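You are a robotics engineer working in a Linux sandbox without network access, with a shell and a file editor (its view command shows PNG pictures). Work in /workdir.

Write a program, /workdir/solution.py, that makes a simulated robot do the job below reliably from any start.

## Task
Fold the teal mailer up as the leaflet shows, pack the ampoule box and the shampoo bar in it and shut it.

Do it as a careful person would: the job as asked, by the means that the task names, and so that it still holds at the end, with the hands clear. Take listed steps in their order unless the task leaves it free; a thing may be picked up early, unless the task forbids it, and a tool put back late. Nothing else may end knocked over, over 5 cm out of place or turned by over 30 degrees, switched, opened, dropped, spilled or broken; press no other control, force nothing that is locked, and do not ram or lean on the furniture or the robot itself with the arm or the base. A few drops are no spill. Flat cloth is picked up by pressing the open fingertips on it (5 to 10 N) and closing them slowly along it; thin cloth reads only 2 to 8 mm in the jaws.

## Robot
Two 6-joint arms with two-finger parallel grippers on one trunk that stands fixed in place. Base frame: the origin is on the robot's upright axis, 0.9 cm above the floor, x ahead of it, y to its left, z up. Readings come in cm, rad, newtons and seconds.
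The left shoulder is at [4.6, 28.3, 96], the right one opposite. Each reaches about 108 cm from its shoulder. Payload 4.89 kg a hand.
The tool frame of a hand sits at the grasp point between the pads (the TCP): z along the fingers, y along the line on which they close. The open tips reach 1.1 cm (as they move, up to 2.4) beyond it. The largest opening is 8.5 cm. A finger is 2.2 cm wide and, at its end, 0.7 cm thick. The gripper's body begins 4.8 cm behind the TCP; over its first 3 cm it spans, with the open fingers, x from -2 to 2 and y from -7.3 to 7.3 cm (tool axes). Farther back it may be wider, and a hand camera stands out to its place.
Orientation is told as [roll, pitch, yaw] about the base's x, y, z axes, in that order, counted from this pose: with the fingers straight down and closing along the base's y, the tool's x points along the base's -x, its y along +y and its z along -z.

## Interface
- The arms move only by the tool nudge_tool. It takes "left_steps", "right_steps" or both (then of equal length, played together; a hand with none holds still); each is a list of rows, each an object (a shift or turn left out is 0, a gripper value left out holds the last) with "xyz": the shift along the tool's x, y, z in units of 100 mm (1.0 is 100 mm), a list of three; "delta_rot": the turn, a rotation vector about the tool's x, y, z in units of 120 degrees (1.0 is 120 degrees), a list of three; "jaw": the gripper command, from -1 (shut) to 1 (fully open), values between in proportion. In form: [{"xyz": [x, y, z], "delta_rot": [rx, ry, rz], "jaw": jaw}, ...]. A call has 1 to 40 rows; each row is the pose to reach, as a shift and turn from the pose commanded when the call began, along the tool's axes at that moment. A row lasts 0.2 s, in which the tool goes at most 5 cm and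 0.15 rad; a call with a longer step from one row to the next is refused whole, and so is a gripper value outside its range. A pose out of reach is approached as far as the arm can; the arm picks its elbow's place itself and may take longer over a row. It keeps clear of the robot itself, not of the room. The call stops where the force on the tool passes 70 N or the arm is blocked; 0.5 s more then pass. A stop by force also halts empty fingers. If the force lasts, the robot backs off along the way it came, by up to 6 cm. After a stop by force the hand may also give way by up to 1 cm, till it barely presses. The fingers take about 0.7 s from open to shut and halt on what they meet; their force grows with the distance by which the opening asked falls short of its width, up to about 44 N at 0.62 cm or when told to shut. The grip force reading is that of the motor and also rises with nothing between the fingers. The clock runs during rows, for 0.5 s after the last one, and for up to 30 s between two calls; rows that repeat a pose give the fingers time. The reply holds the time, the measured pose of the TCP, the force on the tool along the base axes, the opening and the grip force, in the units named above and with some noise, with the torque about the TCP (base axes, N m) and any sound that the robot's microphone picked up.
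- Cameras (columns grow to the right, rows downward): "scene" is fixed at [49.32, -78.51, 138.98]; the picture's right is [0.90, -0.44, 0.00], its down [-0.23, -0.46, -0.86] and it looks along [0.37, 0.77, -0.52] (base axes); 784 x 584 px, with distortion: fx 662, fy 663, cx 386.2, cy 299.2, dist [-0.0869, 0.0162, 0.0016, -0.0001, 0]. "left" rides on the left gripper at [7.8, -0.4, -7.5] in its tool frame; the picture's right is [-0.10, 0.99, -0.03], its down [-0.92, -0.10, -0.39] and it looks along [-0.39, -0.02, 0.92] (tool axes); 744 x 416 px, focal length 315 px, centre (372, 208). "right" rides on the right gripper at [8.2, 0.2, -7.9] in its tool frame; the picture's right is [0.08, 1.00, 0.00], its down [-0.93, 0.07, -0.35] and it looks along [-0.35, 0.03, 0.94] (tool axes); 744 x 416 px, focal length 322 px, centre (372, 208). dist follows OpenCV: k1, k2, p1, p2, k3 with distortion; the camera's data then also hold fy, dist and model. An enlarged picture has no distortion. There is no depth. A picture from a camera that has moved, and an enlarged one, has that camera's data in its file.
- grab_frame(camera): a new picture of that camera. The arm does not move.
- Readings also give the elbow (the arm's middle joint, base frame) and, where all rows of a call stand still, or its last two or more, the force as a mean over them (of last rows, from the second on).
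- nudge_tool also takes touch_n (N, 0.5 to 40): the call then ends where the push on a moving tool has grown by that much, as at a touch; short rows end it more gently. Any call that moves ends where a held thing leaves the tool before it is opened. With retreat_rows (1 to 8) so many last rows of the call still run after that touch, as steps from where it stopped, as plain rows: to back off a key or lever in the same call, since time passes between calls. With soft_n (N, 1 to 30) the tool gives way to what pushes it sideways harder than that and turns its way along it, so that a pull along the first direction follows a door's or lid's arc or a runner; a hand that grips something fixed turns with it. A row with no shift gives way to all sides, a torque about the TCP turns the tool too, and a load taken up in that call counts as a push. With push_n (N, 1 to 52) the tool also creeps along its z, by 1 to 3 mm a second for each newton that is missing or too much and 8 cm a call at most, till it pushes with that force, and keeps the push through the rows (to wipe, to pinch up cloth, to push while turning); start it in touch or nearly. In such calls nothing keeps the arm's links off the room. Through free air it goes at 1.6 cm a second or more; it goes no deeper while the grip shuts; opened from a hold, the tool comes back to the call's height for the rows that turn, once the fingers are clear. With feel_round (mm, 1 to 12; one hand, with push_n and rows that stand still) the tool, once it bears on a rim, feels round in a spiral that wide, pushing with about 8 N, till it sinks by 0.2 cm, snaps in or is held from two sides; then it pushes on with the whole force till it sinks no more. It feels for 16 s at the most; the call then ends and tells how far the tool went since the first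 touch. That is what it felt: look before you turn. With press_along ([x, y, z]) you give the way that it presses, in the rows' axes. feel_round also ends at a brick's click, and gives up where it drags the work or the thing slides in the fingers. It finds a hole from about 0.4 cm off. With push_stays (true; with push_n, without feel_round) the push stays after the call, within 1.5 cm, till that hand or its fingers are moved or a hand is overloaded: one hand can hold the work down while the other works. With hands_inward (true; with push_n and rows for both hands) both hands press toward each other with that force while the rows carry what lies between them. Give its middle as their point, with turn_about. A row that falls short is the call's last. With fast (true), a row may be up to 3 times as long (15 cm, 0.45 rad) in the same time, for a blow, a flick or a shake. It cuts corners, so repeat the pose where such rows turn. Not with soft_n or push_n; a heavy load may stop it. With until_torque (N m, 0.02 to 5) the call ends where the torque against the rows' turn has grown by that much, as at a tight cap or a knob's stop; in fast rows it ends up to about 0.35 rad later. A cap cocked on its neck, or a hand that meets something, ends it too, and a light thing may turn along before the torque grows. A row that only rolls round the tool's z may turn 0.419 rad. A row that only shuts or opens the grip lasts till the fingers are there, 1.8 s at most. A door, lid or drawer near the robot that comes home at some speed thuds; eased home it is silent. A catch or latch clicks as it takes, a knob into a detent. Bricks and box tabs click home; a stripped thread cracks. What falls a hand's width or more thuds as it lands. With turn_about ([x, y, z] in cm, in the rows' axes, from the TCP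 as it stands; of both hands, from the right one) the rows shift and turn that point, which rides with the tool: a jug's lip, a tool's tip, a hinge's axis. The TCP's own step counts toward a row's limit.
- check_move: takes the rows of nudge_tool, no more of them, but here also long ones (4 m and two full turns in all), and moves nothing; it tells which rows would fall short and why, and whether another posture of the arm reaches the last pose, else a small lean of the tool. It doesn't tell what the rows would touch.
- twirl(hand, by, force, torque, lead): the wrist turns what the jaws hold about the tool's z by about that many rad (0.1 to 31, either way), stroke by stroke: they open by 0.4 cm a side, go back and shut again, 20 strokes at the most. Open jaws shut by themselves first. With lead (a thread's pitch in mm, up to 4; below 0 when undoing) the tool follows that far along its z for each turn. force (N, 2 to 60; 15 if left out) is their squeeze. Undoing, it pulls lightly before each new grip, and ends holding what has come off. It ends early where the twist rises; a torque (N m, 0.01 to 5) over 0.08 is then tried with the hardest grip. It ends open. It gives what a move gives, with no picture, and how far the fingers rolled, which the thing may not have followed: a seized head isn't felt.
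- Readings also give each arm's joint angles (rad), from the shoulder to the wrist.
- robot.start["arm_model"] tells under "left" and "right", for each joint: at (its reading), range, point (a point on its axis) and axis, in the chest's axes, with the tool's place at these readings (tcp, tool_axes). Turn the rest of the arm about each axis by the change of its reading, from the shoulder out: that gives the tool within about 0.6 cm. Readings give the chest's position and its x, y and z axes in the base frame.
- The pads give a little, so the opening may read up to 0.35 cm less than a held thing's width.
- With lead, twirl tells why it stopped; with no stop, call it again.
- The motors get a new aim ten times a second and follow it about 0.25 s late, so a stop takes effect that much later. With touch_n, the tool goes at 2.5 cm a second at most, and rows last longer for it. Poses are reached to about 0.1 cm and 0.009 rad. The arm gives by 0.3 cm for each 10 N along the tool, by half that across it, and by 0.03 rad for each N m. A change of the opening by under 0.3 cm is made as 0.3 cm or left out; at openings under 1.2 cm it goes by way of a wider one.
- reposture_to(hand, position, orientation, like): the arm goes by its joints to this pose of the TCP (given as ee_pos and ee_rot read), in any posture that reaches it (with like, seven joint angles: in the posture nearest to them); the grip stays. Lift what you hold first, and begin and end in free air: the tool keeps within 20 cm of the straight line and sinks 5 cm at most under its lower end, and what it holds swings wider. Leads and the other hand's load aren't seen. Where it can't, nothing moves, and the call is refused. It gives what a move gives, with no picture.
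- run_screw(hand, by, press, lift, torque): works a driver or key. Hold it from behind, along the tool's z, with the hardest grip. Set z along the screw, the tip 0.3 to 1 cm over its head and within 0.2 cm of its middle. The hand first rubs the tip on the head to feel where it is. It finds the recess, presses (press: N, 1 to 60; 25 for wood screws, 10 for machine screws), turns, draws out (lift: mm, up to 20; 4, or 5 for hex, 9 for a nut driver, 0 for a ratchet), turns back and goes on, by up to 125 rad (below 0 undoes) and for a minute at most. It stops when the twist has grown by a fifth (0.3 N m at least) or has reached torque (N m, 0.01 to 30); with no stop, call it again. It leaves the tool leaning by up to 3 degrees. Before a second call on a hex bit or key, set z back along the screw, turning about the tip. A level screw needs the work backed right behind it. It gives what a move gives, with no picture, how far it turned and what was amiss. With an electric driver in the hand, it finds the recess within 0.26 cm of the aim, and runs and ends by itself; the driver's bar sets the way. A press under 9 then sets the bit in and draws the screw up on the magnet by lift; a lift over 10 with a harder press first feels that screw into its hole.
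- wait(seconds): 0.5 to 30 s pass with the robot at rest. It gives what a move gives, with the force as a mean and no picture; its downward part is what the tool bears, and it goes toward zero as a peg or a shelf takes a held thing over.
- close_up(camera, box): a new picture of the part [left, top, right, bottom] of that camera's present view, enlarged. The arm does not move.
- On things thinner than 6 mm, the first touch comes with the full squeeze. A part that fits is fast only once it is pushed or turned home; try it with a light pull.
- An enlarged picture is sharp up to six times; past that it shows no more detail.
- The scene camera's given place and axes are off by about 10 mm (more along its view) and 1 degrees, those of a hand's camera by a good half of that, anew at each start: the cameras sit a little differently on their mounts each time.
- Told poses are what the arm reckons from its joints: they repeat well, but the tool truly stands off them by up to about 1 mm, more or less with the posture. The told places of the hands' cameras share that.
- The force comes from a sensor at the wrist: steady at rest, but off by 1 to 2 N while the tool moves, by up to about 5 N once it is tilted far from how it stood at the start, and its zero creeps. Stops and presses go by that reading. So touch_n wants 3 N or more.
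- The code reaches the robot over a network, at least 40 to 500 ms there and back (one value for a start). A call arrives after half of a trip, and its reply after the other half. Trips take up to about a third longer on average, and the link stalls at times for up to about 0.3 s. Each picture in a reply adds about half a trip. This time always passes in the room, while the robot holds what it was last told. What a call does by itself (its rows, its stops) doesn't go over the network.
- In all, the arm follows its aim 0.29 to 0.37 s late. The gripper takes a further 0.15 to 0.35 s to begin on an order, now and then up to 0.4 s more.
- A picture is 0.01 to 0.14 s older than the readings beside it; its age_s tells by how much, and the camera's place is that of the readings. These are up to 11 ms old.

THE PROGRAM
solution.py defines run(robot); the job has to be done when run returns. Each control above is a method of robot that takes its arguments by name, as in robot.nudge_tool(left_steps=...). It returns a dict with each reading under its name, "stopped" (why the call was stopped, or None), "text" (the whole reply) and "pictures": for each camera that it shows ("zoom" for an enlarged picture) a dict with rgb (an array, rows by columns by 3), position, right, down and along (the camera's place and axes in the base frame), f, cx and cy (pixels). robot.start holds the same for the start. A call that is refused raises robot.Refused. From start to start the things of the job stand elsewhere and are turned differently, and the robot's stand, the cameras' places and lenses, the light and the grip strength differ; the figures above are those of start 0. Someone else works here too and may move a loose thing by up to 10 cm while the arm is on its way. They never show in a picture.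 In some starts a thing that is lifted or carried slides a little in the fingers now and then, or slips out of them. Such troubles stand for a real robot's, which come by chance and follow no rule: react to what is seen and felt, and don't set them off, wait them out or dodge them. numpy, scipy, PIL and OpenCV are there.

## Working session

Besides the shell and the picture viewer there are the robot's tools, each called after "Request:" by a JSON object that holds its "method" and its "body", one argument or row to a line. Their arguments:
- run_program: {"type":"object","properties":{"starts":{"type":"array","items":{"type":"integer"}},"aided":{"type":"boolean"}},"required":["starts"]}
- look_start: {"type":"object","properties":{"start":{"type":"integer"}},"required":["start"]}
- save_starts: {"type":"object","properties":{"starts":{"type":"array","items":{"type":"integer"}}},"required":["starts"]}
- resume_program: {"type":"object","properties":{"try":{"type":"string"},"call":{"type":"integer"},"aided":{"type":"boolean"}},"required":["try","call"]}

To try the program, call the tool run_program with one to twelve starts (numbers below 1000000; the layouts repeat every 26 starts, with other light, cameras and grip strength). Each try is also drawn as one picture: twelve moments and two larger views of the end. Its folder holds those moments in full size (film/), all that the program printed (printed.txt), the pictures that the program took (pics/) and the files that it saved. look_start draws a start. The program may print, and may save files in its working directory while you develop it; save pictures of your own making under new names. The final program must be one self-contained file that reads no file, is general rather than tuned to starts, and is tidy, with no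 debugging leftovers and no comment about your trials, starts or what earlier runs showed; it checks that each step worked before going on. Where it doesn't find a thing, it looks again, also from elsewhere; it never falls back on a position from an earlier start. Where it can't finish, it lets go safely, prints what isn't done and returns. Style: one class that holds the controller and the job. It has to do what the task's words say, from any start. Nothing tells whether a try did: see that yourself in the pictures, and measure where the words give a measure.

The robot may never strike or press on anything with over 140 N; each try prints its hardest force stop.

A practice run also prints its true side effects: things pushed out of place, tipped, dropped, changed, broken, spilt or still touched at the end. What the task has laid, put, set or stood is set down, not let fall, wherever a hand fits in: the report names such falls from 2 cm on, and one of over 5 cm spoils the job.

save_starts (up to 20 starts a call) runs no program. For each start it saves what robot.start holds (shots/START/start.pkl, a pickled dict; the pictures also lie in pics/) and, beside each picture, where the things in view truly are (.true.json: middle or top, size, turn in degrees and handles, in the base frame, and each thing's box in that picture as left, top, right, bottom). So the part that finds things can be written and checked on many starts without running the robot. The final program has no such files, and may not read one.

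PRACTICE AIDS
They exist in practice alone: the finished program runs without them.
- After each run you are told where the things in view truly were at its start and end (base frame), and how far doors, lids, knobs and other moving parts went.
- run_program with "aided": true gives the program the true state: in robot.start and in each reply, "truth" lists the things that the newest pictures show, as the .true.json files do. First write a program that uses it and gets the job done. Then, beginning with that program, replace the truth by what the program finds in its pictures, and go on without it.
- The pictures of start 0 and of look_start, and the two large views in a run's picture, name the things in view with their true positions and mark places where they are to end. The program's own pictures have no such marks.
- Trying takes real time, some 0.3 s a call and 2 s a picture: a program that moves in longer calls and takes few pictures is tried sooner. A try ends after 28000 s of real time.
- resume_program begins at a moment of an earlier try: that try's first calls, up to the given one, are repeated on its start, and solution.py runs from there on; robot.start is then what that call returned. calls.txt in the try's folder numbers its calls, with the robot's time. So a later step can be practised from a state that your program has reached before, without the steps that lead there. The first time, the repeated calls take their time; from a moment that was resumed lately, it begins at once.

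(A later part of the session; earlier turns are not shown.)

```bash
cd /workdir && cat src/a_geom.py src/b_vision.py
```

```text
"""Fold a roll-end mailer, pack the ampoule box and the shampoo bar in it and shut it.

Lengths are in cm and angles in degrees. The mailer's own frame sits in the middle of its
bottom: X points to the back wall, Y to the left side wall and Z up. A side is +1 (left) or
-1 (right), and each hand works on the side of the same sign.
"""
import functools
import itertools
import re
from types import SimpleNamespace

import cv2
import numpy as np
from scipy.optimize import least_squares
from scipy.spatial.transform import Rotation

X, Y, Z = np.eye(3)
LEFT, RIGHT = 1, -1
HAND = {LEFT: "left", RIGHT: "right"}
CAMERAS = ("scene", "left", "right")
FINGERS_DOWN = np.diag([-1.0, 1.0, -1.0])
CARD = 0.28
TIP = 2.4
PALM = 4.8
PAD_HALF_WIDTH = 1.1
PAD_THICKNESS = 0.7
FULL_OPENING = 8.5
ROOM = 2.0
TOUCH_OVERRUN = 0.09


# ---------------------------------------------------------------- geometry

def unit(v):
    v = np.asarray(v, float)
    return v / np.linalg.norm(v)


def sind(angle):
    return np.sin(np.radians(angle))


def cosd(angle):
    return np.cos(np.radians(angle))


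def turn(axis, angle):
    x, y, z = unit(axis)
    k = np.array([[0, -z, y], [z, 0, -x], [-y, x, 0]])
    return np.eye(3) + sind(angle) * k + (1 - cosd(angle)) * k @ k


def rotvec(matrix):
    return Rotation.from_matrix(matrix).as_rotvec()


def pose(position=(0, 0, 0), axes=np.eye(3)):
    t = np.eye(4)
    t[:3, :3], t[:3, 3] = axes, position
    return t


def turn_about(point, axis, angle):
    axes = turn(axis, angle)
    return pose(point - axes @ point, axes)


def apply(t, points):
    return np.asarray(points, float) @ t[:3, :3].T + t[:3, 3]


def blend(a, b, share):
    swing = Rotation.from_rotvec(share * rotvec(a[:3, :3].T @ b[:3, :3])).as_matrix()
    return pose(a[:3, 3] + share * (b[:3, 3] - a[:3, 3]), a[:3, :3] @ swing)


def path_length(poses):
    """The length of a way, with ten cm for each radian of turn."""
    return sum(np.linalg.norm((b - a)[:3, 3]) + 7 * np.linalg.norm((b - a)[:3, :3]) for a, b in zip(poses, poses[1:]))


def sweep(start, end, step):
    return np.linspace(start, end, int(np.ceil(abs(end - start) / step)) + 1)


def between(stages, parts):
    """The stages with evenly spread ones put in between."""
    stages = np.array(stages, float)
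    return np.vstack([np.linspace(a, b, parts, endpoint=False) for a, b in zip(stages, stages[1:])] + [stages[-1]])


def tool_axes(along, camera_side):
    """Axes of a tool whose fingers point `along`, with its camera toward `camera_side`."""
    z = unit(along)
    x = unit(camera_side - z * (camera_side @ z))
    return np.column_stack([x, np.cross(z, x), z])


def tip_reach(opening):
    """How far the finger tips stand beyond the TCP at this opening."""
    return np.sqrt(5.75 ** 2 - (opening / 2 - 0.55) ** 2) - 3.32


def tip_pose(tip, axes, opening=0.0):
    return pose(tip - axes[:, 2] * tip_reach(opening), axes)


def finger_corners():
    """Corners of the shut fingers in the tool's frame."""
    outline = [(1.1, 0.7, TIP), (0.7, 1.3, 1.8), (1.1, 0.7, -1.35), (0.7, 1.3, -1.0)]
    return np.array([(i * x, k * y, z) for x, y, z in outline for i in (-1, 1) for k in (-1, 1)])


def pushing_pose(point, normal, axes):
    """The pose in which the shut fingers' leading corner meets a face at this point."""
    corners = finger_corners()[:8] @ axes.T
    middle = corners[:4].mean(axis=0)
    return pose(point - middle + normal * (middle @ normal - (corners @ normal).min()), axes)


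def backed(t, distance):
    return t @ pose(-distance * Z)


def hand_bars(opening):
    """Half a hand as rounded bars: both ends in the tool's y and z, the radius, and the span in x."""
    h, tip = opening / 2, tip_reach(opening)
    knuckle, elbow = (h + 2.5, tip - 5.0), (5.6 + 0.26 * h, -6.4 - 0.5 * h)
    return [((h + 0.35, tip - 0.35), (h + 0.35, tip - 3.4), 0.35, -1.1, 1.1),
            ((h + 0.9, tip - 1.0), (h + 0.9, tip - 3.4), 0.4, -0.7, 0.7),
            ((h + 1.1, tip - 3.8), knuckle, 0.6, -1.4, 1.4),
            (knuckle, elbow, 0.6, -1.4, 1.4),
            (elbow, (3.0, -8.0), 0.6, -1.4, 1.4),
            ((h + 1.1, tip - 4.2), (1.3, -7.0), 0.6, -2.0, 2.0),
            ((0.0, -6.9), (1.9, -6.9), 2.0, -2.0, 2.0),
            ((0.0, -12.0), (0.0, -30.0), 3.8, -3.8, 3.8),
            ((0.0, -10.0), (0.0, -11.0), 1.7, -5.4, -3.1),
            ((0.0, -9.9), (0.3, -9.9), 1.9, 3.1, 9.8)]


def hand_parts(opening):
    """Points on the outside of each part of a hand, in the tool's frame."""
    rim = np.c_[cosd(np.arange(0, 360, 45)), sind(np.arange(0, 360, 45))]
    parts = []
    for start, end, radius, low, high in hand_bars(opening):
        spine = np.linspace(start, end, 2 + int(abs(end[1] - start[1]) / 4))
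        flat = (spine[:, None] + radius * rim).reshape(-1, 2)
        parts += [np.vstack([np.c_[np.full(len(flat), x), flat * (mirror, 1)] for x in (low, high)]) for mirror in (1, -1)]
    return parts


@functools.lru_cache(maxsize=64)
def hand_shape(opening):
    return np.vstack(hand_parts(opening))


def hand_points(tool, opening):
    return apply(tool, hand_shape(round(opening, 1)))


def hand_gap(tool, opening, points):
    """The distance of each point from a hand."""
    local = (points - tool[:3, 3]) @ tool[:3, :3]
    x, y, z = local[:, 0], np.abs(local[:, 1]), local[:, 2]
    gap = np.full(len(points), np.inf)
    for (y0, z0), (y1, z1), radius, low, high in hand_bars(opening):
        dy, dz = y1 - y0, z1 - z0
        share = np.clip(((y - y0) * dy + (z - z0) * dz) / (dy * dy + dz * dz), 0, 1)
        across = np.hypot(y - y0 - share * dy, z - z0 - share * dz) - radius
        along = np.maximum(low - x, x - high)
        gap = np.minimum(gap, np.hypot(across.clip(0), along.clip(0)) + np.maximum(across, along).clip(None, 0))
    return gap


# ---------------------------------------------------------------- the blank

def blank_panels(length, width, height):
    """The die cut, flat: name -> (parent, point on the crease, way the panel runs, outline)."""
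    a, b, h = width / 2, length / 2, height
    ear_y, wing_y, flap_y = b - 0.33, b - 1.12, b - 1.62
    lid_x = a + h
    flap_x = lid_x + width - 0.35
    ear, wing, flap = 0.45 * width, h - 0.95, h - 0.65
    tall = h - 0.27

    def both(half):
        return half + [(x, -y) for x, y in half[::-1]]

    corner = [(flap_x + flap - 2 + 2 * sind(t), flap_y - 2 + 2 * cosd(t)) for t in (0, 30, 60, 90)]
    panels = {
        "base": (None, 0 * X, X, both([(-a, b), (a, b)])),
        "front": ("base", -a * X, -X, both([(-a - h, ear_y), (-a, ear_y)])),
        "back": ("base", a * X, X, both([(a, ear_y), (lid_x, ear_y)])),
        "lid": ("back", lid_x * X, X, both([(lid_x, wing_y), (flap_x, wing_y)])),
        "flap": ("lid", flap_x * X, X, both([(flap_x, flap_y)] + corner)),
    }
    ear_cut = [(0.27, 0), (0.27, ear), (0.75 * tall, ear), (tall - 0.16, ear / 2), (tall, 0)]
    wing_cut = [(0.028, 0), (0.042, 0.2), (0.085, 0.39), (0.16, 0.57), (0.27, 0.76),
                (0.435, 1), (0.705, 1), (0.895, 0)]
    for s in (LEFT, RIGHT):
        rim, roll = b + h, b + h + 0.68
        foot = roll + h - 0.3
        for wall, way in (("front", -1), ("back", 1)):
            panels[wall + " ear", s] = (wall, s * ear_y * Y, s * Y,
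                                        [(way * (a + u), s * (ear_y + v)) for u, v in ear_cut])
        for name, parent, y0, y1, x0, x1 in (("outer", "base", b, rim, a + 0.12, a + 0.12),
                                             ("top", "outer", rim, roll, a - 0.3, a - 0.3),
                                             ("inner", "top", roll, foot, a - 0.3, a - 0.6)):
            outline = [(-x0, s * y0), (x0, s * y0), (x1, s * y1), (-x1, s * y1)]
            panels[name, s] = (parent if name == "outer" else (parent, s), s * y0 * Y, s * Y, outline)
        panels["wing", s] = ("lid", s * wing_y * Y, s * Y,
                             [(lid_x + u * width, s * (wing_y + v * wing)) for u, v in wing_cut])
    return {name: (parent, crease, way, np.c_[outline, np.zeros(len(outline))])
            for name, (parent, crease, way, outline) in panels.items()}


def panel_poses(panels, base, folds):
    """For each panel, the map from the flat blank to the base frame."""
    poses = {"base": base}
    for name, (parent, crease, way, _) in panels.items():
        if parent is not None:
            poses[name] = poses[parent] @ turn_about(crease, (way[1], -way[0], 0), folds.get(name, 0.0))
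    return poses


def strip_folds(side, outer, top, inner):
    return {("outer", side): outer, ("top", side): top, ("inner", side): inner}


def panel_points(outline, spacing):
    """Points along the edge and over the face of a flat panel."""
    edge = np.vstack([np.linspace(p, q, int(np.linalg.norm(q - p) / spacing) + 2)
                      for p, q in zip(outline, np.roll(outline, 1, axis=0))])
    middle = outline.mean(axis=0)
    return np.vstack([middle + share * (edge[::skip] - middle) for share, skip in ((1, 1), (0.7, 2), (0.35, 3))])


# ---------------------------------------------------------------- the arms

def arm_chain(model, chest):
    joints = [0, 1, 3, 4, 5, 6]
    chain = {key: np.array(model[key], float)[joints] for key in ("at", "range", "point", "axis")}
    chain["point"] += chest
    chain["axis"] /= np.linalg.norm(chain["axis"], axis=1)[:, None]
    chain["tool"] = pose(np.add(model["tcp"], chest), np.array(model["tool_axes"]).T)
    return chain


def arm_forward(chain, joints):
    """The tool's pose, and a point on each joint's axis with that axis."""
    turns = Rotation.from_rotvec(chain["axis"] * (joints - chain["at"])[:, None]).as_matrix()
    t, points, axes = np.eye(4), [], []
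    for point, axis, axes_turn in zip(chain["point"], chain["axis"], turns):
        points.append(apply(t, point))
        axes.append(t[:3, :3] @ axis)
        t = t @ pose(point - axes_turn @ point, axes_turn)
    return t @ chain["tool"], np.array(points), np.array(axes)


def arm_inverse(chain, target):
    """Joint angles for a pose, with the elbow and the wrist as at the start; else None."""
    base, shoulder, elbow, wrist, hub, flange = chain["point"]
    across = chain["axis"][1]
    upper, fore = (np.linalg.norm(np.cross(d, across)) for d in (elbow - shoulder, wrist - elbow))
    offset = (hub - base) @ across
    along = target[:3, 2]
    centre = target[:3, 3] - along * ((chain["tool"][:3, 3] - hub) @ chain["tool"][:3, 2]) - base
    span = np.hypot(*centre[:2])
    if span < abs(offset) + 5:
        return None
    heading = np.arctan2(centre[1], centre[0]) - np.arcsin(offset / span)
    ahead = np.array([np.cos(heading), np.sin(heading), 0])
    side = np.cross(Z, ahead)
    link = np.cross(along, side)
    if np.linalg.norm(link) < 0.12:
        return None
    link = unit(link)
    to_wrist = centre - link * abs((flange - hub) @ chain["axis"][4])
    out, up = to_wrist @ ahead, to_wrist[2]
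    bend_cos = (out ** 2 + up ** 2 - upper ** 2 - fore ** 2) / (2 * upper * fore)
    if not -0.95 < bend_cos < 0.975:
        return None
    bend = np.arccos(bend_cos)
    lift = np.arctan2(out, up) - np.arctan2(fore * np.sin(bend), upper + fore * bend_cos)
    low = chain["range"][3, 0]
    pitch = (lift + bend + np.arctan2(link[2], link @ ahead) - low) % (2 * np.pi) + low
    mirror = chain["axis"][0, 2]
    swing = np.arccos(mirror * along @ side)
    joints = np.array([mirror * heading, lift, bend, pitch, swing, 0.0])
    reached, _, axes = arm_forward(chain, joints)
    joints[5] = rotvec(target[:3, :3] @ reached[:3, :3].T) @ axes[5]
    inside = (joints > chain["range"][:, 0] + 0.02) & (joints < chain["range"][:, 1] - 0.02)
    return joints if inside.all() else None



# ---------------------------------------------------------------- pictures

def tint_of(rgb):
    """Green and blue against red, which shadows hardly change."""
    return np.log((rgb[..., 1:] + 4) / (rgb[..., :1] + 4))


def teal(tint):
    return np.minimum(tint[..., 0], 0.8 * tint[..., 1]) - 0.45


def green(tint):
    return np.minimum(tint[..., 0] - tint[..., 1], tint[..., 0]) - 0.4


def brown(tint):
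    return np.minimum(-1.8 * tint[..., 1] - 0.45, 1 - 5 * tint[..., 0])


def told_frame(picture):
    return pose(picture["position"], np.column_stack([picture[key] for key in ("right", "down", "along")]))


def project(view, points, frame=None):
    frame = view.frame if frame is None else frame
    local = (points - frame[:3, 3]) @ frame[:3, :3]
    depth = np.maximum(local[..., 2], 0.5)
    x, y = local[..., 0] / depth, local[..., 1] / depth
    if view.lens is not None:
        k1, k2, p1, p2, k3 = view.lens
        r2 = np.minimum(x * x + y * y, 1.5)
        gain = 1 + r2 * (k1 + r2 * (k2 + r2 * k3)) + 2 * (p1 * y + p2 * x)
        x, y = x * gain + p2 * r2, y * gain + p1 * r2
    return np.stack([x, y], axis=-1) * view.focal + view.centre


def on_level(view, pixel, level):
    """The point at this height that a pixel shows."""
    flat = (np.asarray(pixel, float) - view.centre) / view.focal
    if view.lens is not None:
        flat = cv2.undistortPoints(flat.reshape(1, 1, 2), np.eye(3), np.array(view.lens, float)).ravel()
    ray = view.frame[:3, :3] @ (*flat, 1)
    return view.frame[:3, 3] + ray * (level - view.frame[2, 3]) / min(ray[2], -0.01)


def sample(image, pixels, outside=0.0):
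    pixels = np.clip(pixels, -9, 9999).astype(np.float32)
    values = cv2.remap(image, pixels.reshape(len(pixels), -1, 2), None, cv2.INTER_LINEAR, borderValue=(outside,) * 4)
    return values.reshape(pixels.shape[:-1] + image.shape[2:])


def ahead_of(view, polygon):
    """The part of a polygon that lies before the camera."""
    depth = (polygon - view.frame[:3, 3]) @ view.frame[:3, 2] - 1
    if (depth > 0).all():
        return polygon
    kept = []
    for p, q, a, b in zip(polygon, np.roll(polygon, -1, axis=0), depth, np.roll(depth, -1)):
        kept += [p] * int(a > 0) + ([p + (q - p) * a / (a - b)] if a * b < 0 else [])
    return np.array(kept)


def overlap(views, polygons):
    """How much teal the polygons cover in the views, less all else that they cover."""
    total = 0.0
    for view in views:
        covered = np.zeros(view.votes.shape, np.uint8)
        for polygon in polygons:
            polygon = ahead_of(view, polygon)
            if len(polygon):
                cv2.fillConvexPoly(covered, np.int32(project(view, polygon) * 8), 1, shift=4)
        scale = np.linalg.norm(polygons[0].mean(axis=0) - view.frame[:3, 3]) / view.focal[0]
        total += scale * cv2.mean(view.votes, covered)[0] * cv2.countNonZero(covered)
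    return total


def climb(score, start, steps, rounds=3):
    """A local best of a score, by ever shorter steps in each of its arguments."""
    best, value = np.array(start, float), score(start)
    for moves in (np.diag(steps) / 2 ** i for i in range(rounds)):
        better = True
        while better:
            better = False
            for move in np.vstack([moves, -moves]):
                while (tried := score(best + move)) > value:
                    best, value, better = best + move, tried, True
    return best, value


def blobs(mask, count):
    """The middles of the largest patches of a mask."""
    _, _, stats, middles = cv2.connectedComponentsWithStats(mask.astype(np.uint8))
    return [middles[i] for i in 1 + np.argsort(-stats[1:, 4])[:count] if stats[i, 4] > 40]


def edge_normals(view, points, along, outward):
    pixels = project(view, points)
    run = project(view, points + 0.05 * along) - pixels
    normals = run[:, ::-1] * (1, -1) / (np.linalg.norm(run, axis=1)[:, None] + 1e-9)
    sense = np.sign(((project(view, points + 0.05 * outward) - pixels) * normals).sum(axis=1))
    return pixels, normals * sense[:, None]


def find_edges(view, pixels, normals, colour, reach):
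    """Search `reach` pixels along the normals for where a colour ends: the pixels, and which were found."""
    span = int(reach.max()) + 5
    offsets = np.arange(-span, span + 1)
    line = pixels[:, None] + offsets[:, None] * normals[:, None]
    rgb, hidden = sample(view.rgb, line), sample(view.hidden, line, 1.0) > 0
    level = np.clip(colour(tint_of(rgb) - view.wood), -0.3, 0.3)
    inside, outside = (level[:, :-6] + level[:, 1:-5]) / 2, np.minimum(level[:, 4:-2], level[:, 5:-1])
    usable = (inside > 0) & (outside < 0) & ~hidden[:, :-6] & ~hidden[:, 6:]
    strength = usable * (inside - outside) * (1 - (offsets[3:-3] / (reach[:, None] + 2)) ** 2)
    rows, at = np.arange(len(pixels)), strength.argmax(axis=1)
    near = rgb[rows[:, None], at[:, None] + np.arange(7)]
    contrast = near[:, 0] - near[:, 5]
    share = np.einsum("nkc,nc->nk", near[:, :6] - near[:, 5:6], contrast) / ((contrast ** 2).sum(axis=1) + 1)[:, None]
    offset = offsets[at] - 0.5 + share.clip(0, 1).sum(axis=1)
    return pixels + offset[:, None] * normals, strength[rows, at] > 0.1


def rim_samples(panels, counts):
    """Points along the rims of all panels, flat: their panel's number, place, way along and way out."""
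    rows = []
    for number, (*_, outline) in enumerate(panels.values()):
        for p, q, count in zip(outline, np.roll(outline, 1, axis=0), counts[number]):
            along = unit(q - p)
            outward = np.array([along[1], -along[0], 0])
            outward *= np.sign(outward @ (p - outline.mean(axis=0)))
            rows += [(number, p + (i + 0.5) / count * (q - p), along, outward) for i in range(count)]
    return [np.array(column) for column in zip(*rows)]


def rim_counts(panels):
    return [np.int32(np.linalg.norm(outline - np.roll(outline, 1, axis=0), axis=1) / 0.6) for *_, outline in panels.values()]


def first_face(panels, poses, eye, targets):
    """For the ray to each target the number of the panel that it meets first; -1 for none or a cut edge."""
    nearest, met = np.full(len(targets), np.inf), np.full(len(targets), -1)
    for number, (name, (_, _, _, outline)) in enumerate(panels.items()):
        _, middles, _, normals = rim_samples({name: panels[name]}, [[1] * len(outline)])
        creases = [(crease, way) for other, (parent, crease, way, _) in panels.items() if parent and name in (other, parent)]
        covered = [any(abs((middle - crease) @ way) < 0.01 for crease, way in creases) for middle in middles] + [True] * 2
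        middles, normals = np.vstack([middles, CARD / 2 * Z, -CARD / 2 * Z]), np.vstack([normals, Z, -Z])
        origin = apply(np.linalg.inv(poses[name]), eye)
        rate = (targets - eye) @ poses[name][:3, :3] @ normals.T + 1e-12
        time = ((middles - origin) * normals).sum(axis=1) / rate
        entries = np.where(rate < 0, time, 0)
        entry = entries.max(axis=1)
        hit = (entry < np.where(rate > 0, time, np.inf).min(axis=1)) & (entry < nearest)
        nearest[hit], met[hit] = entry[hit], np.where(np.array(covered)[entries.argmax(axis=1)], number, -1)[hit]
    return met


def placed(poses, numbers, points, shift=1.0):
    """Flat points, or with no shift directions, each taken along by its own panel."""
    maps = np.array(list(poses.values()))[numbers]
    return np.einsum("nij,nj->ni", maps[:, :3, :3], points) + shift * maps[:, :3, 3]


def match_card(view, panels, poses, rims, reach):
    """Find the edges of teal that the card should show, up to `reach` cm from where they are expected."""
    eye = view.frame[:3, 3]
    numbers, flat, along, outward = rims
    middle, up = placed(poses, numbers, flat), placed(poses, numbers, 0 * flat + Z, 0)
    facing = ((eye - middle) * up).sum(axis=1) / np.linalg.norm(eye - middle, axis=1)
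    faces = np.sign(facing)[:, None] * CARD / 2
    points = middle + faces * up
    pixels, normals = edge_normals(view, points, placed(poses, numbers, along, 0), placed(poses, numbers, outward, 0))
    pixel_size = (points - eye) @ view.frame[:3, 2] / view.focal[0]
    across = normals @ view.frame[:3, :2].T * pixel_size[:, None]
    inner, outer = first_face(panels, poses, eye, np.vstack([points - 2 * across, points + 2 * across])).reshape(2, -1)
    shown = np.flatnonzero((inner == numbers) & (outer < 0) & (np.abs(facing) > 0.1) & (pixel_size > 0.01)
                           & (sample(view.hidden, pixels, 1.0) == 0))
    if not len(shown):
        return None
    found, good = find_edges(view, pixels[shown], normals[shown], teal, np.minimum(reach / pixel_size[shown], 40))
    kept = shown[good]
    return SimpleNamespace(view=view, index=kept, faces=faces[kept] * Z, pixels=found[good], normals=normals[kept],
                           pixel_size=pixel_size[kept], expected=numbers[shown])


def edge_misses(match, points, frame=None):
    """How far, in cm, the points lie off the edges that were found for them."""
    return ((project(match.view, points, frame) - match.pixels) * match.normals).sum(axis=1) * match.pixel_size


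def settle(misses, start, spread, tolerance):
    """The values, each within about its spread of zero, that make most of the misses small."""
    values = np.array(start, float)
    now = misses(values)
    slopes = np.column_stack([(misses(values + step) - now) / 1e-3 for step in 1e-3 * np.eye(len(values))])
    change = 0 * values
    for limit in tolerance * np.array([4, 2, 1, 1, 1]):
        weights = 1 / (1 + ((now + slopes @ change) / limit) ** 2) ** 2 / 0.2 ** 2
        stiffness = slopes.T * weights @ slopes + np.diag(1 / spread ** 2)
        change = -np.linalg.solve(stiffness, slopes.T @ (weights * now) + values / spread ** 2)
    return values + change, np.sqrt(np.diag(np.linalg.inv(stiffness)))


def small_pose(values):
    return pose(values[:3], Rotation.from_rotvec(np.radians(values[3:])).as_matrix())


def level_pose(x, y, z, heading):
    return pose((x, y, z), turn(Z, heading))
```

```bash
cd /workdir && cat src/c_motion.py src/d_sight.py
```

```text
class MailerJob:
    """The controller of both arms and the steps of the job."""

    def __init__(self, robot):
        self.robot = robot
        self.reading = robot.start
        chest = np.array(robot.start["chest position"])
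        self.chain = {s: arm_chain(robot.start["arm_model"][HAND[s]], chest) for s in HAND}
        self.aim = {s: self.tool(s) for s in HAND}
        self.bench = None
        self.rig = {s: np.linalg.inv(self.aim[s]) @ told_frame(robot.start["pictures"][HAND[s]]) for s in HAND}
        self.mount = {camera: np.eye(4) for camera in CAMERAS}
        self.wood = {camera: np.float32([-0.05, -0.2]) for camera in CAMERAS}
        self.size = np.array([19.0, 11.0, 7.0])
        self.panels = blank_panels(*self.size)
        self.base = None
        self.folds = {}
        self.clutter = {}
        self.loaded = None

    # ------------------------------------------------------------ readings

    def read(self, side, name):
        return np.array(self.reading[f"{HAND[side]}_{name}"], float)

    def tool(self, side):
        axes = Rotation.from_euler("xyz", self.read(side, "ee_rot")).as_matrix() @ FINGERS_DOWN
        return pose(self.read(side, "ee_pos"), axes)

    def joints(self, side):
        return np.delete(self.read(side, "joint angles"), 2)

    def opening(self, side):
        return float(np.clip(self.read(side, "opening"), 0, FULL_OPENING))

    def reaches(self, side, poses):
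        return all(arm_inverse(self.chain[side], t) is not None for t in poses)

    # ------------------------------------------------------------ motion

    def follow(self, side, poses, step=3.0, swing=8.0, opening=None, rest=0, **options):
        """Move through the poses in rows of at most `step` cm and `swing` degrees.

        Returns False where the move was stopped on the way.
        """
        path = [self.aim[side]]
        for goal in poses:
            last = path[-1]
            count = max(np.linalg.norm(goal[:3, 3] - last[:3, 3]) / step, 1e-6,
                        np.degrees(np.linalg.norm(rotvec(last[:3, :3].T @ goal[:3, :3]))) / swing)
            count = int(np.ceil(count))
            path += [blend(last, goal, (i + 1) / count) for i in range(count)]
        path = path[1:] + [path[-1]] * rest
        for first in range(0, len(path), 40):
            part, rows = path[first:first + 40], []
            for goal in part:
                shift = np.linalg.inv(self.aim[side]) @ goal
                rows.append({"xyz": (shift[:3, 3] / 10).tolist(),
                             "delta_rot": (np.degrees(rotvec(shift[:3, :3])) / 120).tolist()})
                if opening is not None:
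                    rows[-1]["jaw"] = float(np.clip(2 * opening / FULL_OPENING - 1, -1, 1))
            self.reading = self.robot.nudge_tool(**{HAND[side] + "_steps": rows}, **options)
            stopped = self.reading["stopped"]
            exact = not (stopped or "push_n" in options or "out of reach" in self.reading["text"])
            self.aim[side] = part[-1] if exact else self.tool(side)
            if stopped and "left the tool" in stopped and self.loaded != side:
                row = re.search(r"row (\d+)", stopped)
                done = first + (int(row.group(1)) if row else len(part)) - 1
                return self.follow(side, path[done:], step, swing, opening, **options)
            if stopped:
                return False
        return True

    def move(self, side, *poses, **options):
        if not self.follow(side, poses, **options):
            raise RuntimeError(f"the {HAND[side]} hand was stopped on its way")

    def grip(self, side, opening):
        self.follow(side, [], opening=opening, rest=1)
        return self.opening(side)

    def shifted(self, side, shift):
        return pose(shift) @ self.aim[side]

    def obstacles(self, side):
        """Points on all that this hand has to keep clear of."""
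        other = hand_points(self.aim[-side], self.opening(-side))
        return np.vstack([other, self.card_points(), *self.clutter.values()])

    def clearance(self, tool, opening, points):
        near = points[np.linalg.norm(points - apply(tool, -12 * Z), axis=1) < 25]
        above_bench = hand_points(tool, opening)[:, 2].min() - self.bench[2, 3]
        return min(above_bench, hand_gap(tool, opening, near).min(initial=9.0))

    def swing_path(self, side, start, goal):
        """Poses on a straight line, turning the way that the joints' ranges allow."""
        chain = self.chain[side]
        first, last = arm_inverse(chain, start), arm_inverse(chain, goal)
        if first is None or last is None:
            return None
        count = int(max(np.abs(last - first).max() / 0.2, np.linalg.norm((goal - start)[:3, 3]) / 3)) + 2
        path = [pose(blend(start, goal, share)[:3, 3], arm_forward(chain, first + share * (last - first))[0][:3, :3])
                for share in np.linspace(0, 1, count)[1:-1]]
        return path + [goal] if self.reaches(side, path) else None

    def ways_out(self, side, end, opening, points):
        """Free poses that a straight move links with this one, each with the room left on that move."""
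        own = self.clearance(end, opening, points)
        ways = [(end, 0.0)]
        for way in (Z, -end[:3, 2], unit(side * self.base[:3, 1] + 0.3 * Z), unit(Z - self.base[:3, 0])):
            spare = 0.0
            for distance in range(2, 29, 2):
                place = pose(distance * way) @ end
                if not self.reaches(side, [place]):
                    break
                room = self.clearance(place, opening, points)
                spare = min(spare, room - min(own - 0.3, ROOM))
                if distance % 6 == 4 and room > min(own, ROOM):
                    ways.append((place, spare))
        return own, ways

    def travel(self, side, goal, opening=None):
        """Go through free air by the shortest way that keeps clear of things."""
        start, points = self.tool(side), self.obstacles(side)
        before = self.opening(side)
        after = before if opening is None else opening
        (room_first, firsts), (room_last, lasts) = (self.ways_out(side, start, before, points),
                                                    self.ways_out(side, goal, after, points))
        routes = sorted(itertools.product(firsts, lasts),
                        key=lambda route: path_length([start, route[0][0], route[1][0], goal]))
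        best, best_spare = None, -np.inf
        for (first, spare_first), (last, spare_last) in routes:
            spare = min(spare_first, spare_last)
            path = self.swing_path(side, first, last) if spare > best_spare else None
            for tool in path or []:
                wanted = min(ROOM, room_first - 0.3 + 0.3 * path_length([start, tool]),
                             room_last - 0.3 + 0.3 * path_length([tool, goal]))
                spare = min(spare, self.clearance(tool, after, points) - wanted)
                if spare <= best_spare:
                    break
            if path and spare > best_spare:
                best, best_spare = (first, path), spare
            if best_spare >= 0:
                break
        if best is None or best_spare < -ROOM:
            raise RuntimeError(f"the {HAND[side]} hand has no free way to {np.round(goal[:3, 3])}")
        self.note("travel %.1f %.0f" % (best_spare, path_length([start, best[0], *best[1], goal]))) if best_spare < 0 else 0
        self.aim[side] = start
        if best[0] is not start:
            self.move(side, best[0], step=4.0)
        pause = [best[0]] * (5 if abs(after - before) > 1 else 0)
        self.move(side, *pause, *best[1], goal, step=4.5, swing=8.4, opening=opening)

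    # ------------------------------------------------------------ the mailer's state

    def panel(self, name, folds=None, base=None):
        """Where a panel is, or where it would be with these folds and this place of the bottom."""
        base = self.base if base is None else base
        return panel_poses(self.panels, base, {**self.folds, **(folds or {})})[name]

    def card_points(self, folds=None, base=None, without=()):
        poses = panel_poses(self.panels, self.base if base is None else base, {**self.folds, **(folds or {})})
        return np.vstack([apply(poses[name], panel_points(outline, 0.9))
                          for name, (*_, outline) in self.panels.items() if name not in without])

    def on_bench(self, depth, along, heading):
        """A place of the bottom, from the bench's front edge."""
        return self.bench @ pose((depth, along, CARD / 2), turn(Z, heading))

    def bench_place(self, base=None):
        t = np.linalg.inv(self.bench) @ (self.base if base is None else base)
        return t[0, 3], t[1, 3], np.degrees(np.arctan2(t[1, 0], t[0, 0]))


    # ------------------------------------------------------------ looking

    def view(self, camera, picture=None):
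        """A camera's picture with its corrected place and with what the arms hide in it."""
        picture = picture or self.robot.grab_frame(camera=camera)["pictures"][camera]
        told = told_frame(picture)
        view = SimpleNamespace(camera=camera, told=told, frame=told @ self.mount[camera], lens=picture.get("dist"),
                               focal=np.array([picture["f"], picture.get("fy", picture["f"])]),
                               centre=np.array([picture["cx"], picture["cy"]]) - 0.5, wood=self.wood[camera],
                               rgb=cv2.GaussianBlur(np.float32(picture["rgb"]), (3, 3), 0.6))
        view.hidden = np.zeros(view.rgb.shape[:2], np.float32)
        for side in HAND:
            self.hide_arm(view, side)
        view.tint = tint_of(cv2.blur(view.rgb, (3, 3))) - view.wood
        view.votes = np.float32(np.clip(10 * teal(view.tint), -1, 1) * (1 - view.hidden))[::2, ::2].copy()
        return view

    def hide_arm(self, view, side):
        eye, along, tool = view.frame[:3, 3], view.frame[:3, 2], self.tool(side)
        own = view.camera == HAND[side]
        for part in hand_parts(self.opening(side))[:14 if own else None]:
            points = apply(tool, part)
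            points = points[(points - eye) @ along > 1]
            if len(points):
                hull = cv2.convexHull(np.int32(project(view, points)))
                cv2.fillConvexPoly(view.hidden, hull, 1)
                cv2.polylines(view.hidden, [hull], True, 1, 17 if own else 9)
        joints = arm_forward(self.chain[side], self.joints(side))[1]
        for point in [] if own else between([*joints[1:5], joints[5] - 10 * tool[:3, 2], joints[5]], 8):
            depth = (point - eye) @ along
            if depth > 8:
                rim = point + 7 * np.c_[cosd(np.arange(0, 360, 30)), sind(np.arange(0, 360, 30))] @ tool_axes(point - eye, X).T[:2]
                cv2.fillConvexPoly(view.hidden, np.int32(project(view, rim)), 1)

    def cover(self, views, base, folds=None, panels=None):
        panels = panels or self.panels
        poses = panel_poses(panels, base, {**self.folds, **(folds or {})})
        return overlap(views, [apply(poses[name], outline) for name, (*_, outline) in panels.items()])

    def refine(self, views, folds=None, level=0.05, size=None, cameras=(), reaches=(1.2, 0.6, 0.3, 0.3)):
        """Fit the mailer to the edges in the views, and tell what share of its edges is where it should be.

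        Its place is always fitted; `folds`, `level` and `size` tell how far those may be off, and
        the mounts of the `cameras` are corrected along with it.
        """
        folds = folds or {}
        base, lengths, angles, mount = self.base, self.size, dict(self.folds), dict(self.mount)
        spread = np.r_[3, 3, level, 15, list(folds.values()), [size] * 3 * bool(size), [0.7] * 6 * len(cameras)]
        counts, values, matches = rim_counts(self.panels), 0 * spread, []
        rims = functools.lru_cache(lambda lengths: rim_samples(blank_panels(*lengths), counts))

        def adopt(values):
            place, bends, growth, mounts = np.split(values, np.cumsum([4, len(folds), 3 * bool(size)]))
            self.base = base @ level_pose(*place)
            self.folds.update({name: angles.get(name, 0) + bend for name, bend in zip(folds, bends)})
            if size:
                self.size = lengths + growth
                self.panels = blank_panels(*self.size)
            self.mount.update({name: mount[name] @ small_pose(row) for name, row in zip(cameras, mounts.reshape(-1, 6))})
            for view in views:
                view.frame = view.told @ self.mount[view.camera]
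            return panel_poses(self.panels, self.base, self.folds)

        def misses(values):
            poses = adopt(values)
            numbers, flat = rims(tuple(self.size))[:2]
            return np.concatenate([edge_misses(m, placed(poses, numbers[m.index], flat[m.index] + m.faces)) for m in matches])

        for reach in reaches:
            poses = adopt(values)
            matches = [m for view in views if (m := match_card(view, self.panels, poses, rims(tuple(self.size)), reach))]
            if not matches:
                return 0.0
            values, doubt = settle(misses, values, spread, reach / 2.5)
        self.doubt = dict(zip(["x", "y", "z", "heading", *folds], doubt))
        self.matches = matches
        return np.sum(np.abs(misses(values)) < 0.15) / max(sum(len(m.expected) for m in matches), 80)

    def find_blank(self, views):
        """Search the views for the flat blank, knowing nothing of its place."""
        def cover(place):
            return self.cover(views, level_pose(*place))

        spots = [on_level(view, 2 * pixel, level) for view in views for pixel in blobs(view.votes > 0, 2)
                 for level in range(55, 96, 8)]
        found = [climb(cover, max((np.r_[spot - 6 * turn(Z, heading) @ X, heading] for spot in spots), key=cover), (4, 4, 2, 10), 4)
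                 for heading in range(0, 360, 20) if spots]
        size, mount = self.size, self.mount
        for place, _ in sorted(found, key=lambda pair: -pair[1])[:4]:
            self.base, self.mount = level_pose(*place), dict(mount)
            if self.refine(views, level=3, size=1, cameras=CAMERAS, reaches=(3, 2, 1.2, 0.6, 0.3)) > 0.65:
                return True
            self.size, self.panels, self.mount = size, blank_panels(*size), mount
        return False

    def learn_wood(self, views):
        """Take each camera's colour cast from the bench around the flat blank."""
        numbers, flat, _, outward = rim_samples(self.panels, rim_counts(self.panels))
        around = apply(self.base, (flat + 1.5 * outward)[flat[:, 0] > 0])
        poses = panel_poses(self.panels, self.base, {})
        around = around[first_face(self.panels, poses, apply(self.base, 200 * Z), around) < 0]
        for camera in CAMERAS:
            tints = [sample(view.tint, pixels)[sample(view.hidden, pixels, 1.0) == 0] + view.wood
                     for view in views if view.camera == camera for pixels in [project(view, around)]]
            if sum(map(len, tints)) > 40:
                self.wood[camera] = np.median(np.vstack(tints), axis=0)

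    def view_from(self, side, target, distance, around=0):
        """Aim a hand's camera at a point, from the arm's side turned by `around`, and take a picture."""
        homeward = unit((self.chain[side]["point"][0] - target) * (1, 1, 0))
        for lean in range(0, 60, 10):
            axes = tool_axes(-cosd(lean) * Z - sind(lean) * homeward, turn(Z, around) @ homeward)
            goal = pose(target - axes @ apply(self.rig[side], (0, -0.15 * distance, distance)), axes)
            if self.reaches(side, [goal, pose(-2 * homeward) @ goal]):
                self.travel(side, goal, opening=FULL_OPENING)
                break
        return self.view(HAND[side])

    def park(self, side):
        """Take a hand well to its own side of the mailer."""
        across = side * max(side * self.base[1, 3] + 40, 25)
        self.travel(side, pose((50, across, self.base[2, 3] + 24), FINGERS_DOWN))

    def feel_level(self):
        """Touch the flat blank to learn the height of the bench."""
        above = tip_pose(apply(self.base, (0, 3, 1.2)), FINGERS_DOWN)
        self.travel(LEFT, pose(3 * Z) @ above, opening=0.0)
        self.move(LEFT, above, step=1.0)
        if not self.touch(LEFT, -Z, 3.0):
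            raise RuntimeError("the blank wasn't felt where it was seen")
        level = self.aim[LEFT][2, 3] - TIP + TOUCH_OVERRUN - CARD / 2
        self.note("level %.2f" % (level - self.base[2, 3]))
        self.base[2, 3] = level
        self.move(LEFT, self.shifted(LEFT, 6 * Z))

    def survey(self):
        """Find and measure the blank, and calibrate the cameras on it."""
        views = [self.view(camera) for camera in CAMERAS]
        if not self.find_blank(views):
            raise RuntimeError("the flat mailer isn't in sight")
        self.note("found")
        self.bench = self.base @ pose(-CARD / 2 * Z)
        middle, views = apply(self.base, 4 * X), []
        self.park(RIGHT)
        views += [self.view_from(LEFT, middle, distance, around) for distance, around in ((36, -75), (42, 0), (28, 75))]
        self.refine(views, level=2, size=0.5, cameras=["left"])
        self.note("left")
        self.bench = self.base @ pose(-CARD / 2 * Z)
        self.feel_level()
        self.park(LEFT)
        views.append(self.view("scene"))
        views += [self.view_from(RIGHT, middle, distance, around) for distance, around in ((36, 75), (42, 0), (28, -75))]
        self.learn_wood(views)
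        for view in views:
            view.tint, view.wood = view.tint + view.wood - self.wood[view.camera], self.wood[view.camera]
        share = self.refine(views, level=0.01, size=0.5, cameras=CAMERAS, reaches=(2, 1.2, 0.6, 0.3, 0.2))
        self.note("calibrated %.2f" % share)
        return views
```

```bash
cd /workdir && cat src/e_walls.py src/f_sides.py src/g_lid.py
```

```text
    # ------------------------------------------------------------ holding and lifting

    def touch(self, side, way, distance, force=3.5):
        """Feel along a direction, and tell whether something was met."""
        return not self.follow(side, [self.shifted(side, way * distance)], step=0.07, touch_n=force)

    def hold_down(self, side, spot, opening=0.0, lean=35):
        """Press the finger tips on the mailer's bottom, the hand leaning to its own side."""
        axes = self.base[:3, :3] @ turn(X, -side * lean) @ tool_axes(-Z, side * Y)
        self.bear_on(side, tip_pose(apply(self.base, (*spot, CARD / 2 + PAD_HALF_WIDTH * sind(lean))), axes, opening), opening)

    def steady(self, side):
        """Press both finger tips on the outer rim of a finished side wall."""
        length, _, height = self.size
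        axes = turn(X, -side * 30) @ tool_axes(-Z, side * Y)
        rim = np.array([-1.9, side * (length / 2 + 0.1), height + 0.1])
        self.bear_on(side, self.base @ tip_pose(rim + 0.45 * axes[:, 0], axes, 4.0), 4.0)

    def bear_on(self, side, goal, opening):
        self.travel(side, pose(1.5 * Z) @ goal, opening=opening)
        self.move(side, pose(0.3 * Z) @ goal, step=0.6)
        self.follow(side, [], rest=10, push_n=35, push_stays=True, press_along=(-goal[2, :3]).tolist())

    def step_back(self, side):
        """Take a hand off the mailer and out of the other hand's way."""
        length, _, height = self.size
        self.move(side, backed(self.aim[side], 1.5))
        self.travel(side, self.base @ pose((-3, side * (length / 2 + 12), height + 10), tool_axes(-Z - 0.4 * side * Y, side * Y)))

    def meet_edge(self, side, edge, outward):
        """Set the shut finger tips on the bench, with their flank against an edge of the flat card."""
        axes = tool_axes(-Z, outward)
        goal = tip_pose(edge + outward * (PAD_HALF_WIDTH + 0.8) - CARD / 2 * Z, axes)
        self.travel(side, pose(2 * Z) @ goal, opening=0.0)
        self.move(side, pose(0.4 * Z) @ goal, step=0.8)
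        self.touch(side, -Z, 0.7)
        self.note("down %.2f" % (self.aim[side][2, 3] - goal[2, 3]))
        self.move(side, self.shifted(side, 0.06 * Z))
        met = self.touch(side, -outward, 1.8)
        self.note("edge %.2f" % ((self.aim[side] - goal)[:3, 3] @ outward + 0.8))
        return met

    def carry(self, side, goal):
        """Take the raised front wall from above and slide the mailer to another place."""
        length, width, height = self.size
        hold = tip_pose(np.array([-width / 2 - height + 3.4, side * 3.0, 0]), tool_axes(X, side * Y))
        self.travel(side, backed(self.panel("front") @ hold, 8), opening=3.0)
        self.move(side, self.panel("front") @ hold, step=2.0)
        if not 0.1 < self.grip(side, 0.0) < 0.7:
            raise RuntimeError("the front wall isn't between the fingers")
        self.move(side, *[pose(0.1 * Z) @ self.panel("front", base=blend(self.base, goal, share)) @ hold
                          for share in np.linspace(0, 1, 6)], self.panel("front", base=goal) @ hold, step=1.5, swing=5)
        self.base = goal
        self.grip(side, 3.0)
        self.move(side, backed(self.aim[side], 8))

    def lift_edge(self, side, name, edge, radius, force, angle):
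        """Press a finger tip against a flat panel's edge and lift it by friction."""
        outward = self.base[:3, :3] @ self.panels[name][2]
        self.meet_edge(side, apply(self.base, edge), outward)
        self.move(side, self.shifted(side, -outward * force / 40), step=0.3)
        self.follow(side, [], rest=4, push_n=force, press_along=[-1, 0, 0])
        self.note("pre")
        arc = [self.shifted(side, radius * (sind(a) * Z + (cosd(a) - 1) * outward)) for a in sweep(0, angle, 3)]
        self.follow(side, arc, push_n=force, press_along=[-1, 0, 0])
        self.note("lifted")

    def flank_pose(self, name, edge, folds, overlap, lean):
        """The shut fingers' flank under the edge of a panel that stands at these folds."""
        way, place = self.panels[name][2], self.panel(name, folds, np.eye(4))
        rim, normal = apply(place, edge - CARD / 2 * Z), place[:3, 2]
        for lean in sweep(lean, min(lean, 0), 2):
            axes = tool_axes(-cosd(lean) * Z - sind(lean) * way, way)
            corner = rim + overlap * (axes[:, 2] if axes[:, 2] @ normal < 0 else -place[:3, :3] @ way)
            if corner[2] - 2 * PAD_HALF_WIDTH * sind(lean) > 0.05:
                break
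        return self.base @ tip_pose(corner + axes[:, 0] * PAD_HALF_WIDTH, axes)

    def push_over(self, side, name, edge, angle, seconds):
        """Push a lifted panel on to this fold, and keep it there while the crease gives."""
        outward = self.base[:3, :3] @ self.panels[name][2]
        path = [self.flank_pose(name, edge, {name: a}, np.interp(a, (14, 40), (0.6, 1.2)), np.interp(a, (60, 130), (30, 10)))
                for a in sweep(14, angle, 6)]
        self.travel(side, pose(2 * outward + 3 * Z) @ path[0])
        self.move(side, pose(1.5 * outward) @ path[0], *path, step=1.5)
        self.reading = self.robot.wait(seconds=seconds)
        self.note("pushed")
        self.move(side, *path[:len(path) // 2:-2])
        self.move(side, self.shifted(side, 2 * outward + 8 * Z))

    def back_ear_hold(self):
        """A slanting grip on the left back ear that keeps clear of the lid's wing."""
        length, width, height = self.size
        tip = np.array([width / 2 + 2.3, length / 2 - 0.33 + min(height - 5.1, 0.45 * width - 2.9), 0])
        return tip_pose(tip, tool_axes(-X - Y, Y - X))

    def pin_bottom(self, side):
        """Press the open finger tips on the bottom, between the raised walls."""
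        axes = self.base[:3, :3] @ turn(Y, -12) @ tool_axes(-Z, -X)
        goal = tip_pose(apply(self.base, (0.5, side * (self.size[0] / 2 - 4.6), CARD / 2 + 0.23)), axes, 6.0)
        self.travel(side, backed(goal, 10), opening=6.0)
        self.move(side, backed(goal, 0.3), step=2.0)
        self.follow(side, [], rest=8, push_n=25, push_stays=True, press_along=(-axes[2]).tolist())

    def ear_push_pose(self, wall, side, fold, gap=0.0):
        length, width, _ = self.size
        end = -1 if wall == "front" else 1
        run, normal = np.array([-end * sind(fold), side * cosd(fold), 0]), np.array([end * cosd(fold), side * sind(fold), 0])
        if wall == "front":
            axes = tool_axes(-Z - 0.55 * side * Y - 0.12 * normal, -X)
        else:
            away = normal if fold > 90 else side * Y
            axes = tool_axes(-Z - np.interp(fold, (90, 155), (0.84, 0.36)) * away, away)
        point = np.array([end * width / 2, side * (length / 2 - 0.33), 1.3]) + run * (0.45 * width - (1.7 if wall == "front" else 1.2))
        return self.base @ pushing_pose(point + normal * (CARD / 2 + gap), normal, axes)

    def fold_ear(self, wall, side):
        first = self.ear_push_pose(wall, side, self.folds[wall + " ear", side], 1.2)
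        outward = side * self.base[:3, 1]
        self.travel(side, pose(8 * Z + 5 * outward) @ first, opening=0.0)
        self.move(side, pose(2 * outward) @ first, first, step=2.0)
        a0 = 0
        for a in (45, 90, 135, 162):
            self.move(side, *[self.ear_push_pose(wall, side, a) for a in sweep(a0, a, 8)], step=1.5)
            a0 = a
            self.note("ear %d" % a)
        self.reading = self.robot.wait(seconds=5)
        self.note("waited", 1)
        self.move(side, *[self.ear_push_pose(wall, side, a) for a in sweep(162, 90, 15)])
        self.move(side, self.shifted(side, 4 * outward), self.shifted(side, 8 * outward + 8 * Z))
        self.note("free")

    # ------------------------------------------------------------ the side walls

    def raise_side(self, side):
        """Lift a side strip by its edge and push its outer wall up against the ears."""
        length, _, height = self.size
        edge = np.array([-0.4, side * (length / 2 + 2 * height + 0.38), 0])
        self.lift_edge(side, ("inner", side), edge, height, 12, 58)
        stages = [(2, 60, 0.4, 10), (12, 58, 1.4, 25), (35, 52, 2.0, 25), (60, 48, 2.4, 22), (92, 45, 2.6, 15)]
        path = [self.flank_pose(("inner", side), edge, strip_folds(side, outer, roll / 2, roll / 2), overlap, lean)
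                for outer, roll, overlap, lean in between(stages, 3)]
        self.move(side, *path, step=1.2, rest=10)
        self.note("raised")
        self.move(side, *path[:5:-1], pose(3 * side * self.base[:3, 1] + Z) @ path[5])
        self.folds.update(strip_folds(side, 48, 15, 10))

    def roll_side(self, side):
        """Roll the inner wall over the ears, between the open finger tips."""
        length, _, height = self.size
        upright = tool_axes(0.1 * X - Z, -X)
        stages = [(25, 15, 10, 4.0, 2.0), (50, 30, 20, 3.8, 2.0), (75, 50, 25, 3.6, 2.0), (91, 62, 28, 3.2, 2.2),
                  (91, 80, 40, 3.0, 2.8), (90, 85, 65, 4.6, 4.4)]
        for number, (outer, top, inner, inside, outside) in enumerate(between(stages, 2)):
            poses = panel_poses(self.panels, np.eye(4), strip_folds(side, outer, top, inner))
            on_inner = apply(poses["inner", side], (-0.5, side * (length / 2 + height + 0.68 + inside), -CARD / 2))
            on_outer = apply(poses["outer", side], (-0.5, side * (length / 2 + height - outside), -CARD / 2))
            chord = on_outer - on_inner
            opening = np.linalg.norm(chord)
            axes = turn(X, -side * min(50, np.degrees(np.arctan2(-chord[2], side * chord[1])))) @ upright
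            goal = self.base @ tip_pose(on_inner + side * axes[:, 1] * opening / 2, axes, opening)
            if number == 0:
                self.travel(side, goal, opening=opening)
            else:
                self.move(side, goal, opening=opening, step=0.8, rest=1)
        self.note("rolled")

    def seat_side(self, side):
        """Pinch the double wall together and press its rim with the palm; True if the tabs click."""
        length, _, height = self.size
        slanted = tool_axes(0.53 * X - Z, -X)
        for opening, rise, lean in ((3.2, 0, -2), (2.2, 0, 0), (1.3, 0.1, 5), (0, 0.2, 9), (0, 0.3, 12), (0, 0.2, 5), (0, 0, 0)):
            gap = max(self.opening(side) - 0.5, opening, 0.95)
            tip = np.array([2.0, side * (length / 2 + CARD / 2 - gap / 2), height - 4.6 + rise])
            self.move(side, self.base @ tip_pose(tip, turn(X, -side * lean) @ slanted), opening=opening, step=0.5, swing=3, rest=4)
            self.note("pinch")
        self.follow(side, [], rest=16, push_n=48, press_along=(-slanted[2]).tolist())
        clicked = "click" in self.reading["text"]
        self.note("seated %s %s" % (clicked, apply(np.linalg.inv(self.base) @ self.tool(side), TIP * Z).round(2)))
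        self.move(side, self.shifted(side, 0.8 * Z), step=0.4, opening=3.0, rest=3)
        self.note("open")
        self.move(side, backed(self.aim[side], 8))
        self.folds.update(strip_folds(side, 90, 90, 90))
        return clicked

    # ------------------------------------------------------------ the lid

    def wing_push_pose(self, side, fold, gap=0.0):
        length, width, height = self.size
        place = self.panel(("wing", side), {("wing", side): fold}, np.eye(4))
        point = apply(place, (width / 2 + height + 0.57 * width, side * (length / 2 + height - 3.4), -CARD / 2 - gap))
        swing = turn(Z, side * np.interp(fold, (0, 60, 165), (-20, 10, 60)))
        return self.base @ pushing_pose(point, -place[:3, 2], swing @ tool_axes(-Z - side * Y, -X))

    def fold_wing(self, side):
        """Push a wing almost flat on the lid, so that it springs back to a right angle."""
        start = self.folds["wing", side]
        self.travel(side, backed(self.wing_push_pose(side, start, 1.5), 4), opening=0.0)
        self.move(side, self.wing_push_pose(side, start, 1.5))
        for a,b in ((start,40),(40,90),(90,130),(130,168)):
            self.move(side, *[self.wing_push_pose(side, fold) for fold in sweep(a, b, 8)], step=1.5)
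            self.note("wing %d" % b)
        self.reading = self.robot.wait(seconds=5)
        self.note("waited", 1)
        self.move(side, *[self.wing_push_pose(side, fold) for fold in sweep(168, 75, 15)])
        self.move(side, backed(self.aim[side], 3))
        self.folds["wing", side] = 92

    def crease_flap(self, side):
        """Take the flap from above and bend it forward while the lid leans back, out of the packing's way."""
        _, width, height = self.size
        hold = tip_pose(np.array([1.5 * width + 2 * height - 1.0 - 3.2, side * 1.5, 0]), tool_axes(-X, side * Y))
        self.travel(side, backed(self.panel("flap") @ hold, 6), opening=4.0)
        self.move(side, self.panel("flap") @ hold, step=2.0)
        if not 0.1 < self.grip(side, 0.0) < 0.7:
            raise RuntimeError("the flap isn't between the fingers")
        stages = [(self.folds["lid"], self.folds["flap"]), (-30, 62), (-60, 125), (-31, 72)]
        for stage in zip(stages, stages[1:]):
            self.move(side, *[self.panel("flap", {"lid": lid, "flap": flap}) @ hold for lid, flap in between(stage, 8)], step=1.5, swing=5)
            self.note("flap %s" % (stage[1],))
            if stage[1][0] == -60:
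                self.reading = self.robot.wait(seconds=5)
        self.grip(side, 3.0)
        self.move(side, backed(self.aim[side], 6))
        self.folds.update(lid=-31, flap=72)

    def wedge_pose(self, side, lid, flap, on_lid, tilt):
        """The pose and opening that put one finger tip on the lid and the other on the flap."""
        _, width, height = self.size
        poses = panel_poses(self.panels, np.eye(4), {**self.folds, "lid": lid, "flap": flap})
        crease = np.array([1.5 * width + height - 0.35, side * 2.5, -CARD / 2])
        back, normal = apply(poses["lid"], crease - on_lid * X), poses["flap"][:3, 2]
        across = turn(Y, -tilt) @ -X
        depth, rate = (back - apply(poses["flap"], crease)) @ normal, -across @ normal
        opening = depth / max(rate, depth / FULL_OPENING)
        return self.base @ tip_pose(back + across * opening / 2, tool_axes(np.cross(across, Y), side * Y), opening), opening

    def tuck_flap(self, side):
        stages = [(-42, 60, 1.2, -12), (0, 60, 1.5, -12), (44, 45, 1.5, -12), (45, 52, 1.8, -12), (45, 80, 2.8, -5), (46, 105, 3.8, 2),
                  (48, 120, 4.2, 8), (60, 116, 4.2, 15), (66, 105, 4.2, 16)]
        for number, stage in enumerate(between(stages, 2)):
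            goal, opening = self.wedge_pose(side, *stage)
            if number == 0:
                self.travel(side, backed(goal, 3), opening=opening)
            self.move(side, goal, opening=opening, step=1.0, swing=4, rest=1)
            self.note("wedge %s" % stage.round(), number % 2 == 0)

    def press_lid(self, side):
        _, width, height = self.size
        spot = np.array([1.5 * width + height - 0.35 - 3.8, side * 2.5, -CARD / 2])
        for lid, tilt, opening in ((68, 12, 5.3), (70, 8, 6.0), (74, 4, 6.5), (80, 0, 6.5), (87, 0, 6.5)):
            across = turn(Y, -tilt) @ -X
            tip = apply(self.panel("lid", {"lid": lid}, np.eye(4)), spot) + across * opening / 2
            self.move(side, self.base @ tip_pose(tip, tool_axes(np.cross(across, Y), side * Y), opening), opening=opening, step=0.4, rest=1)
            self.note("press %d" % lid)
        self.follow(side, [], rest=25, push_n=14)
        self.note("pressed")
        self.move(side, backed(self.aim[side], 5), step=0.5)
```

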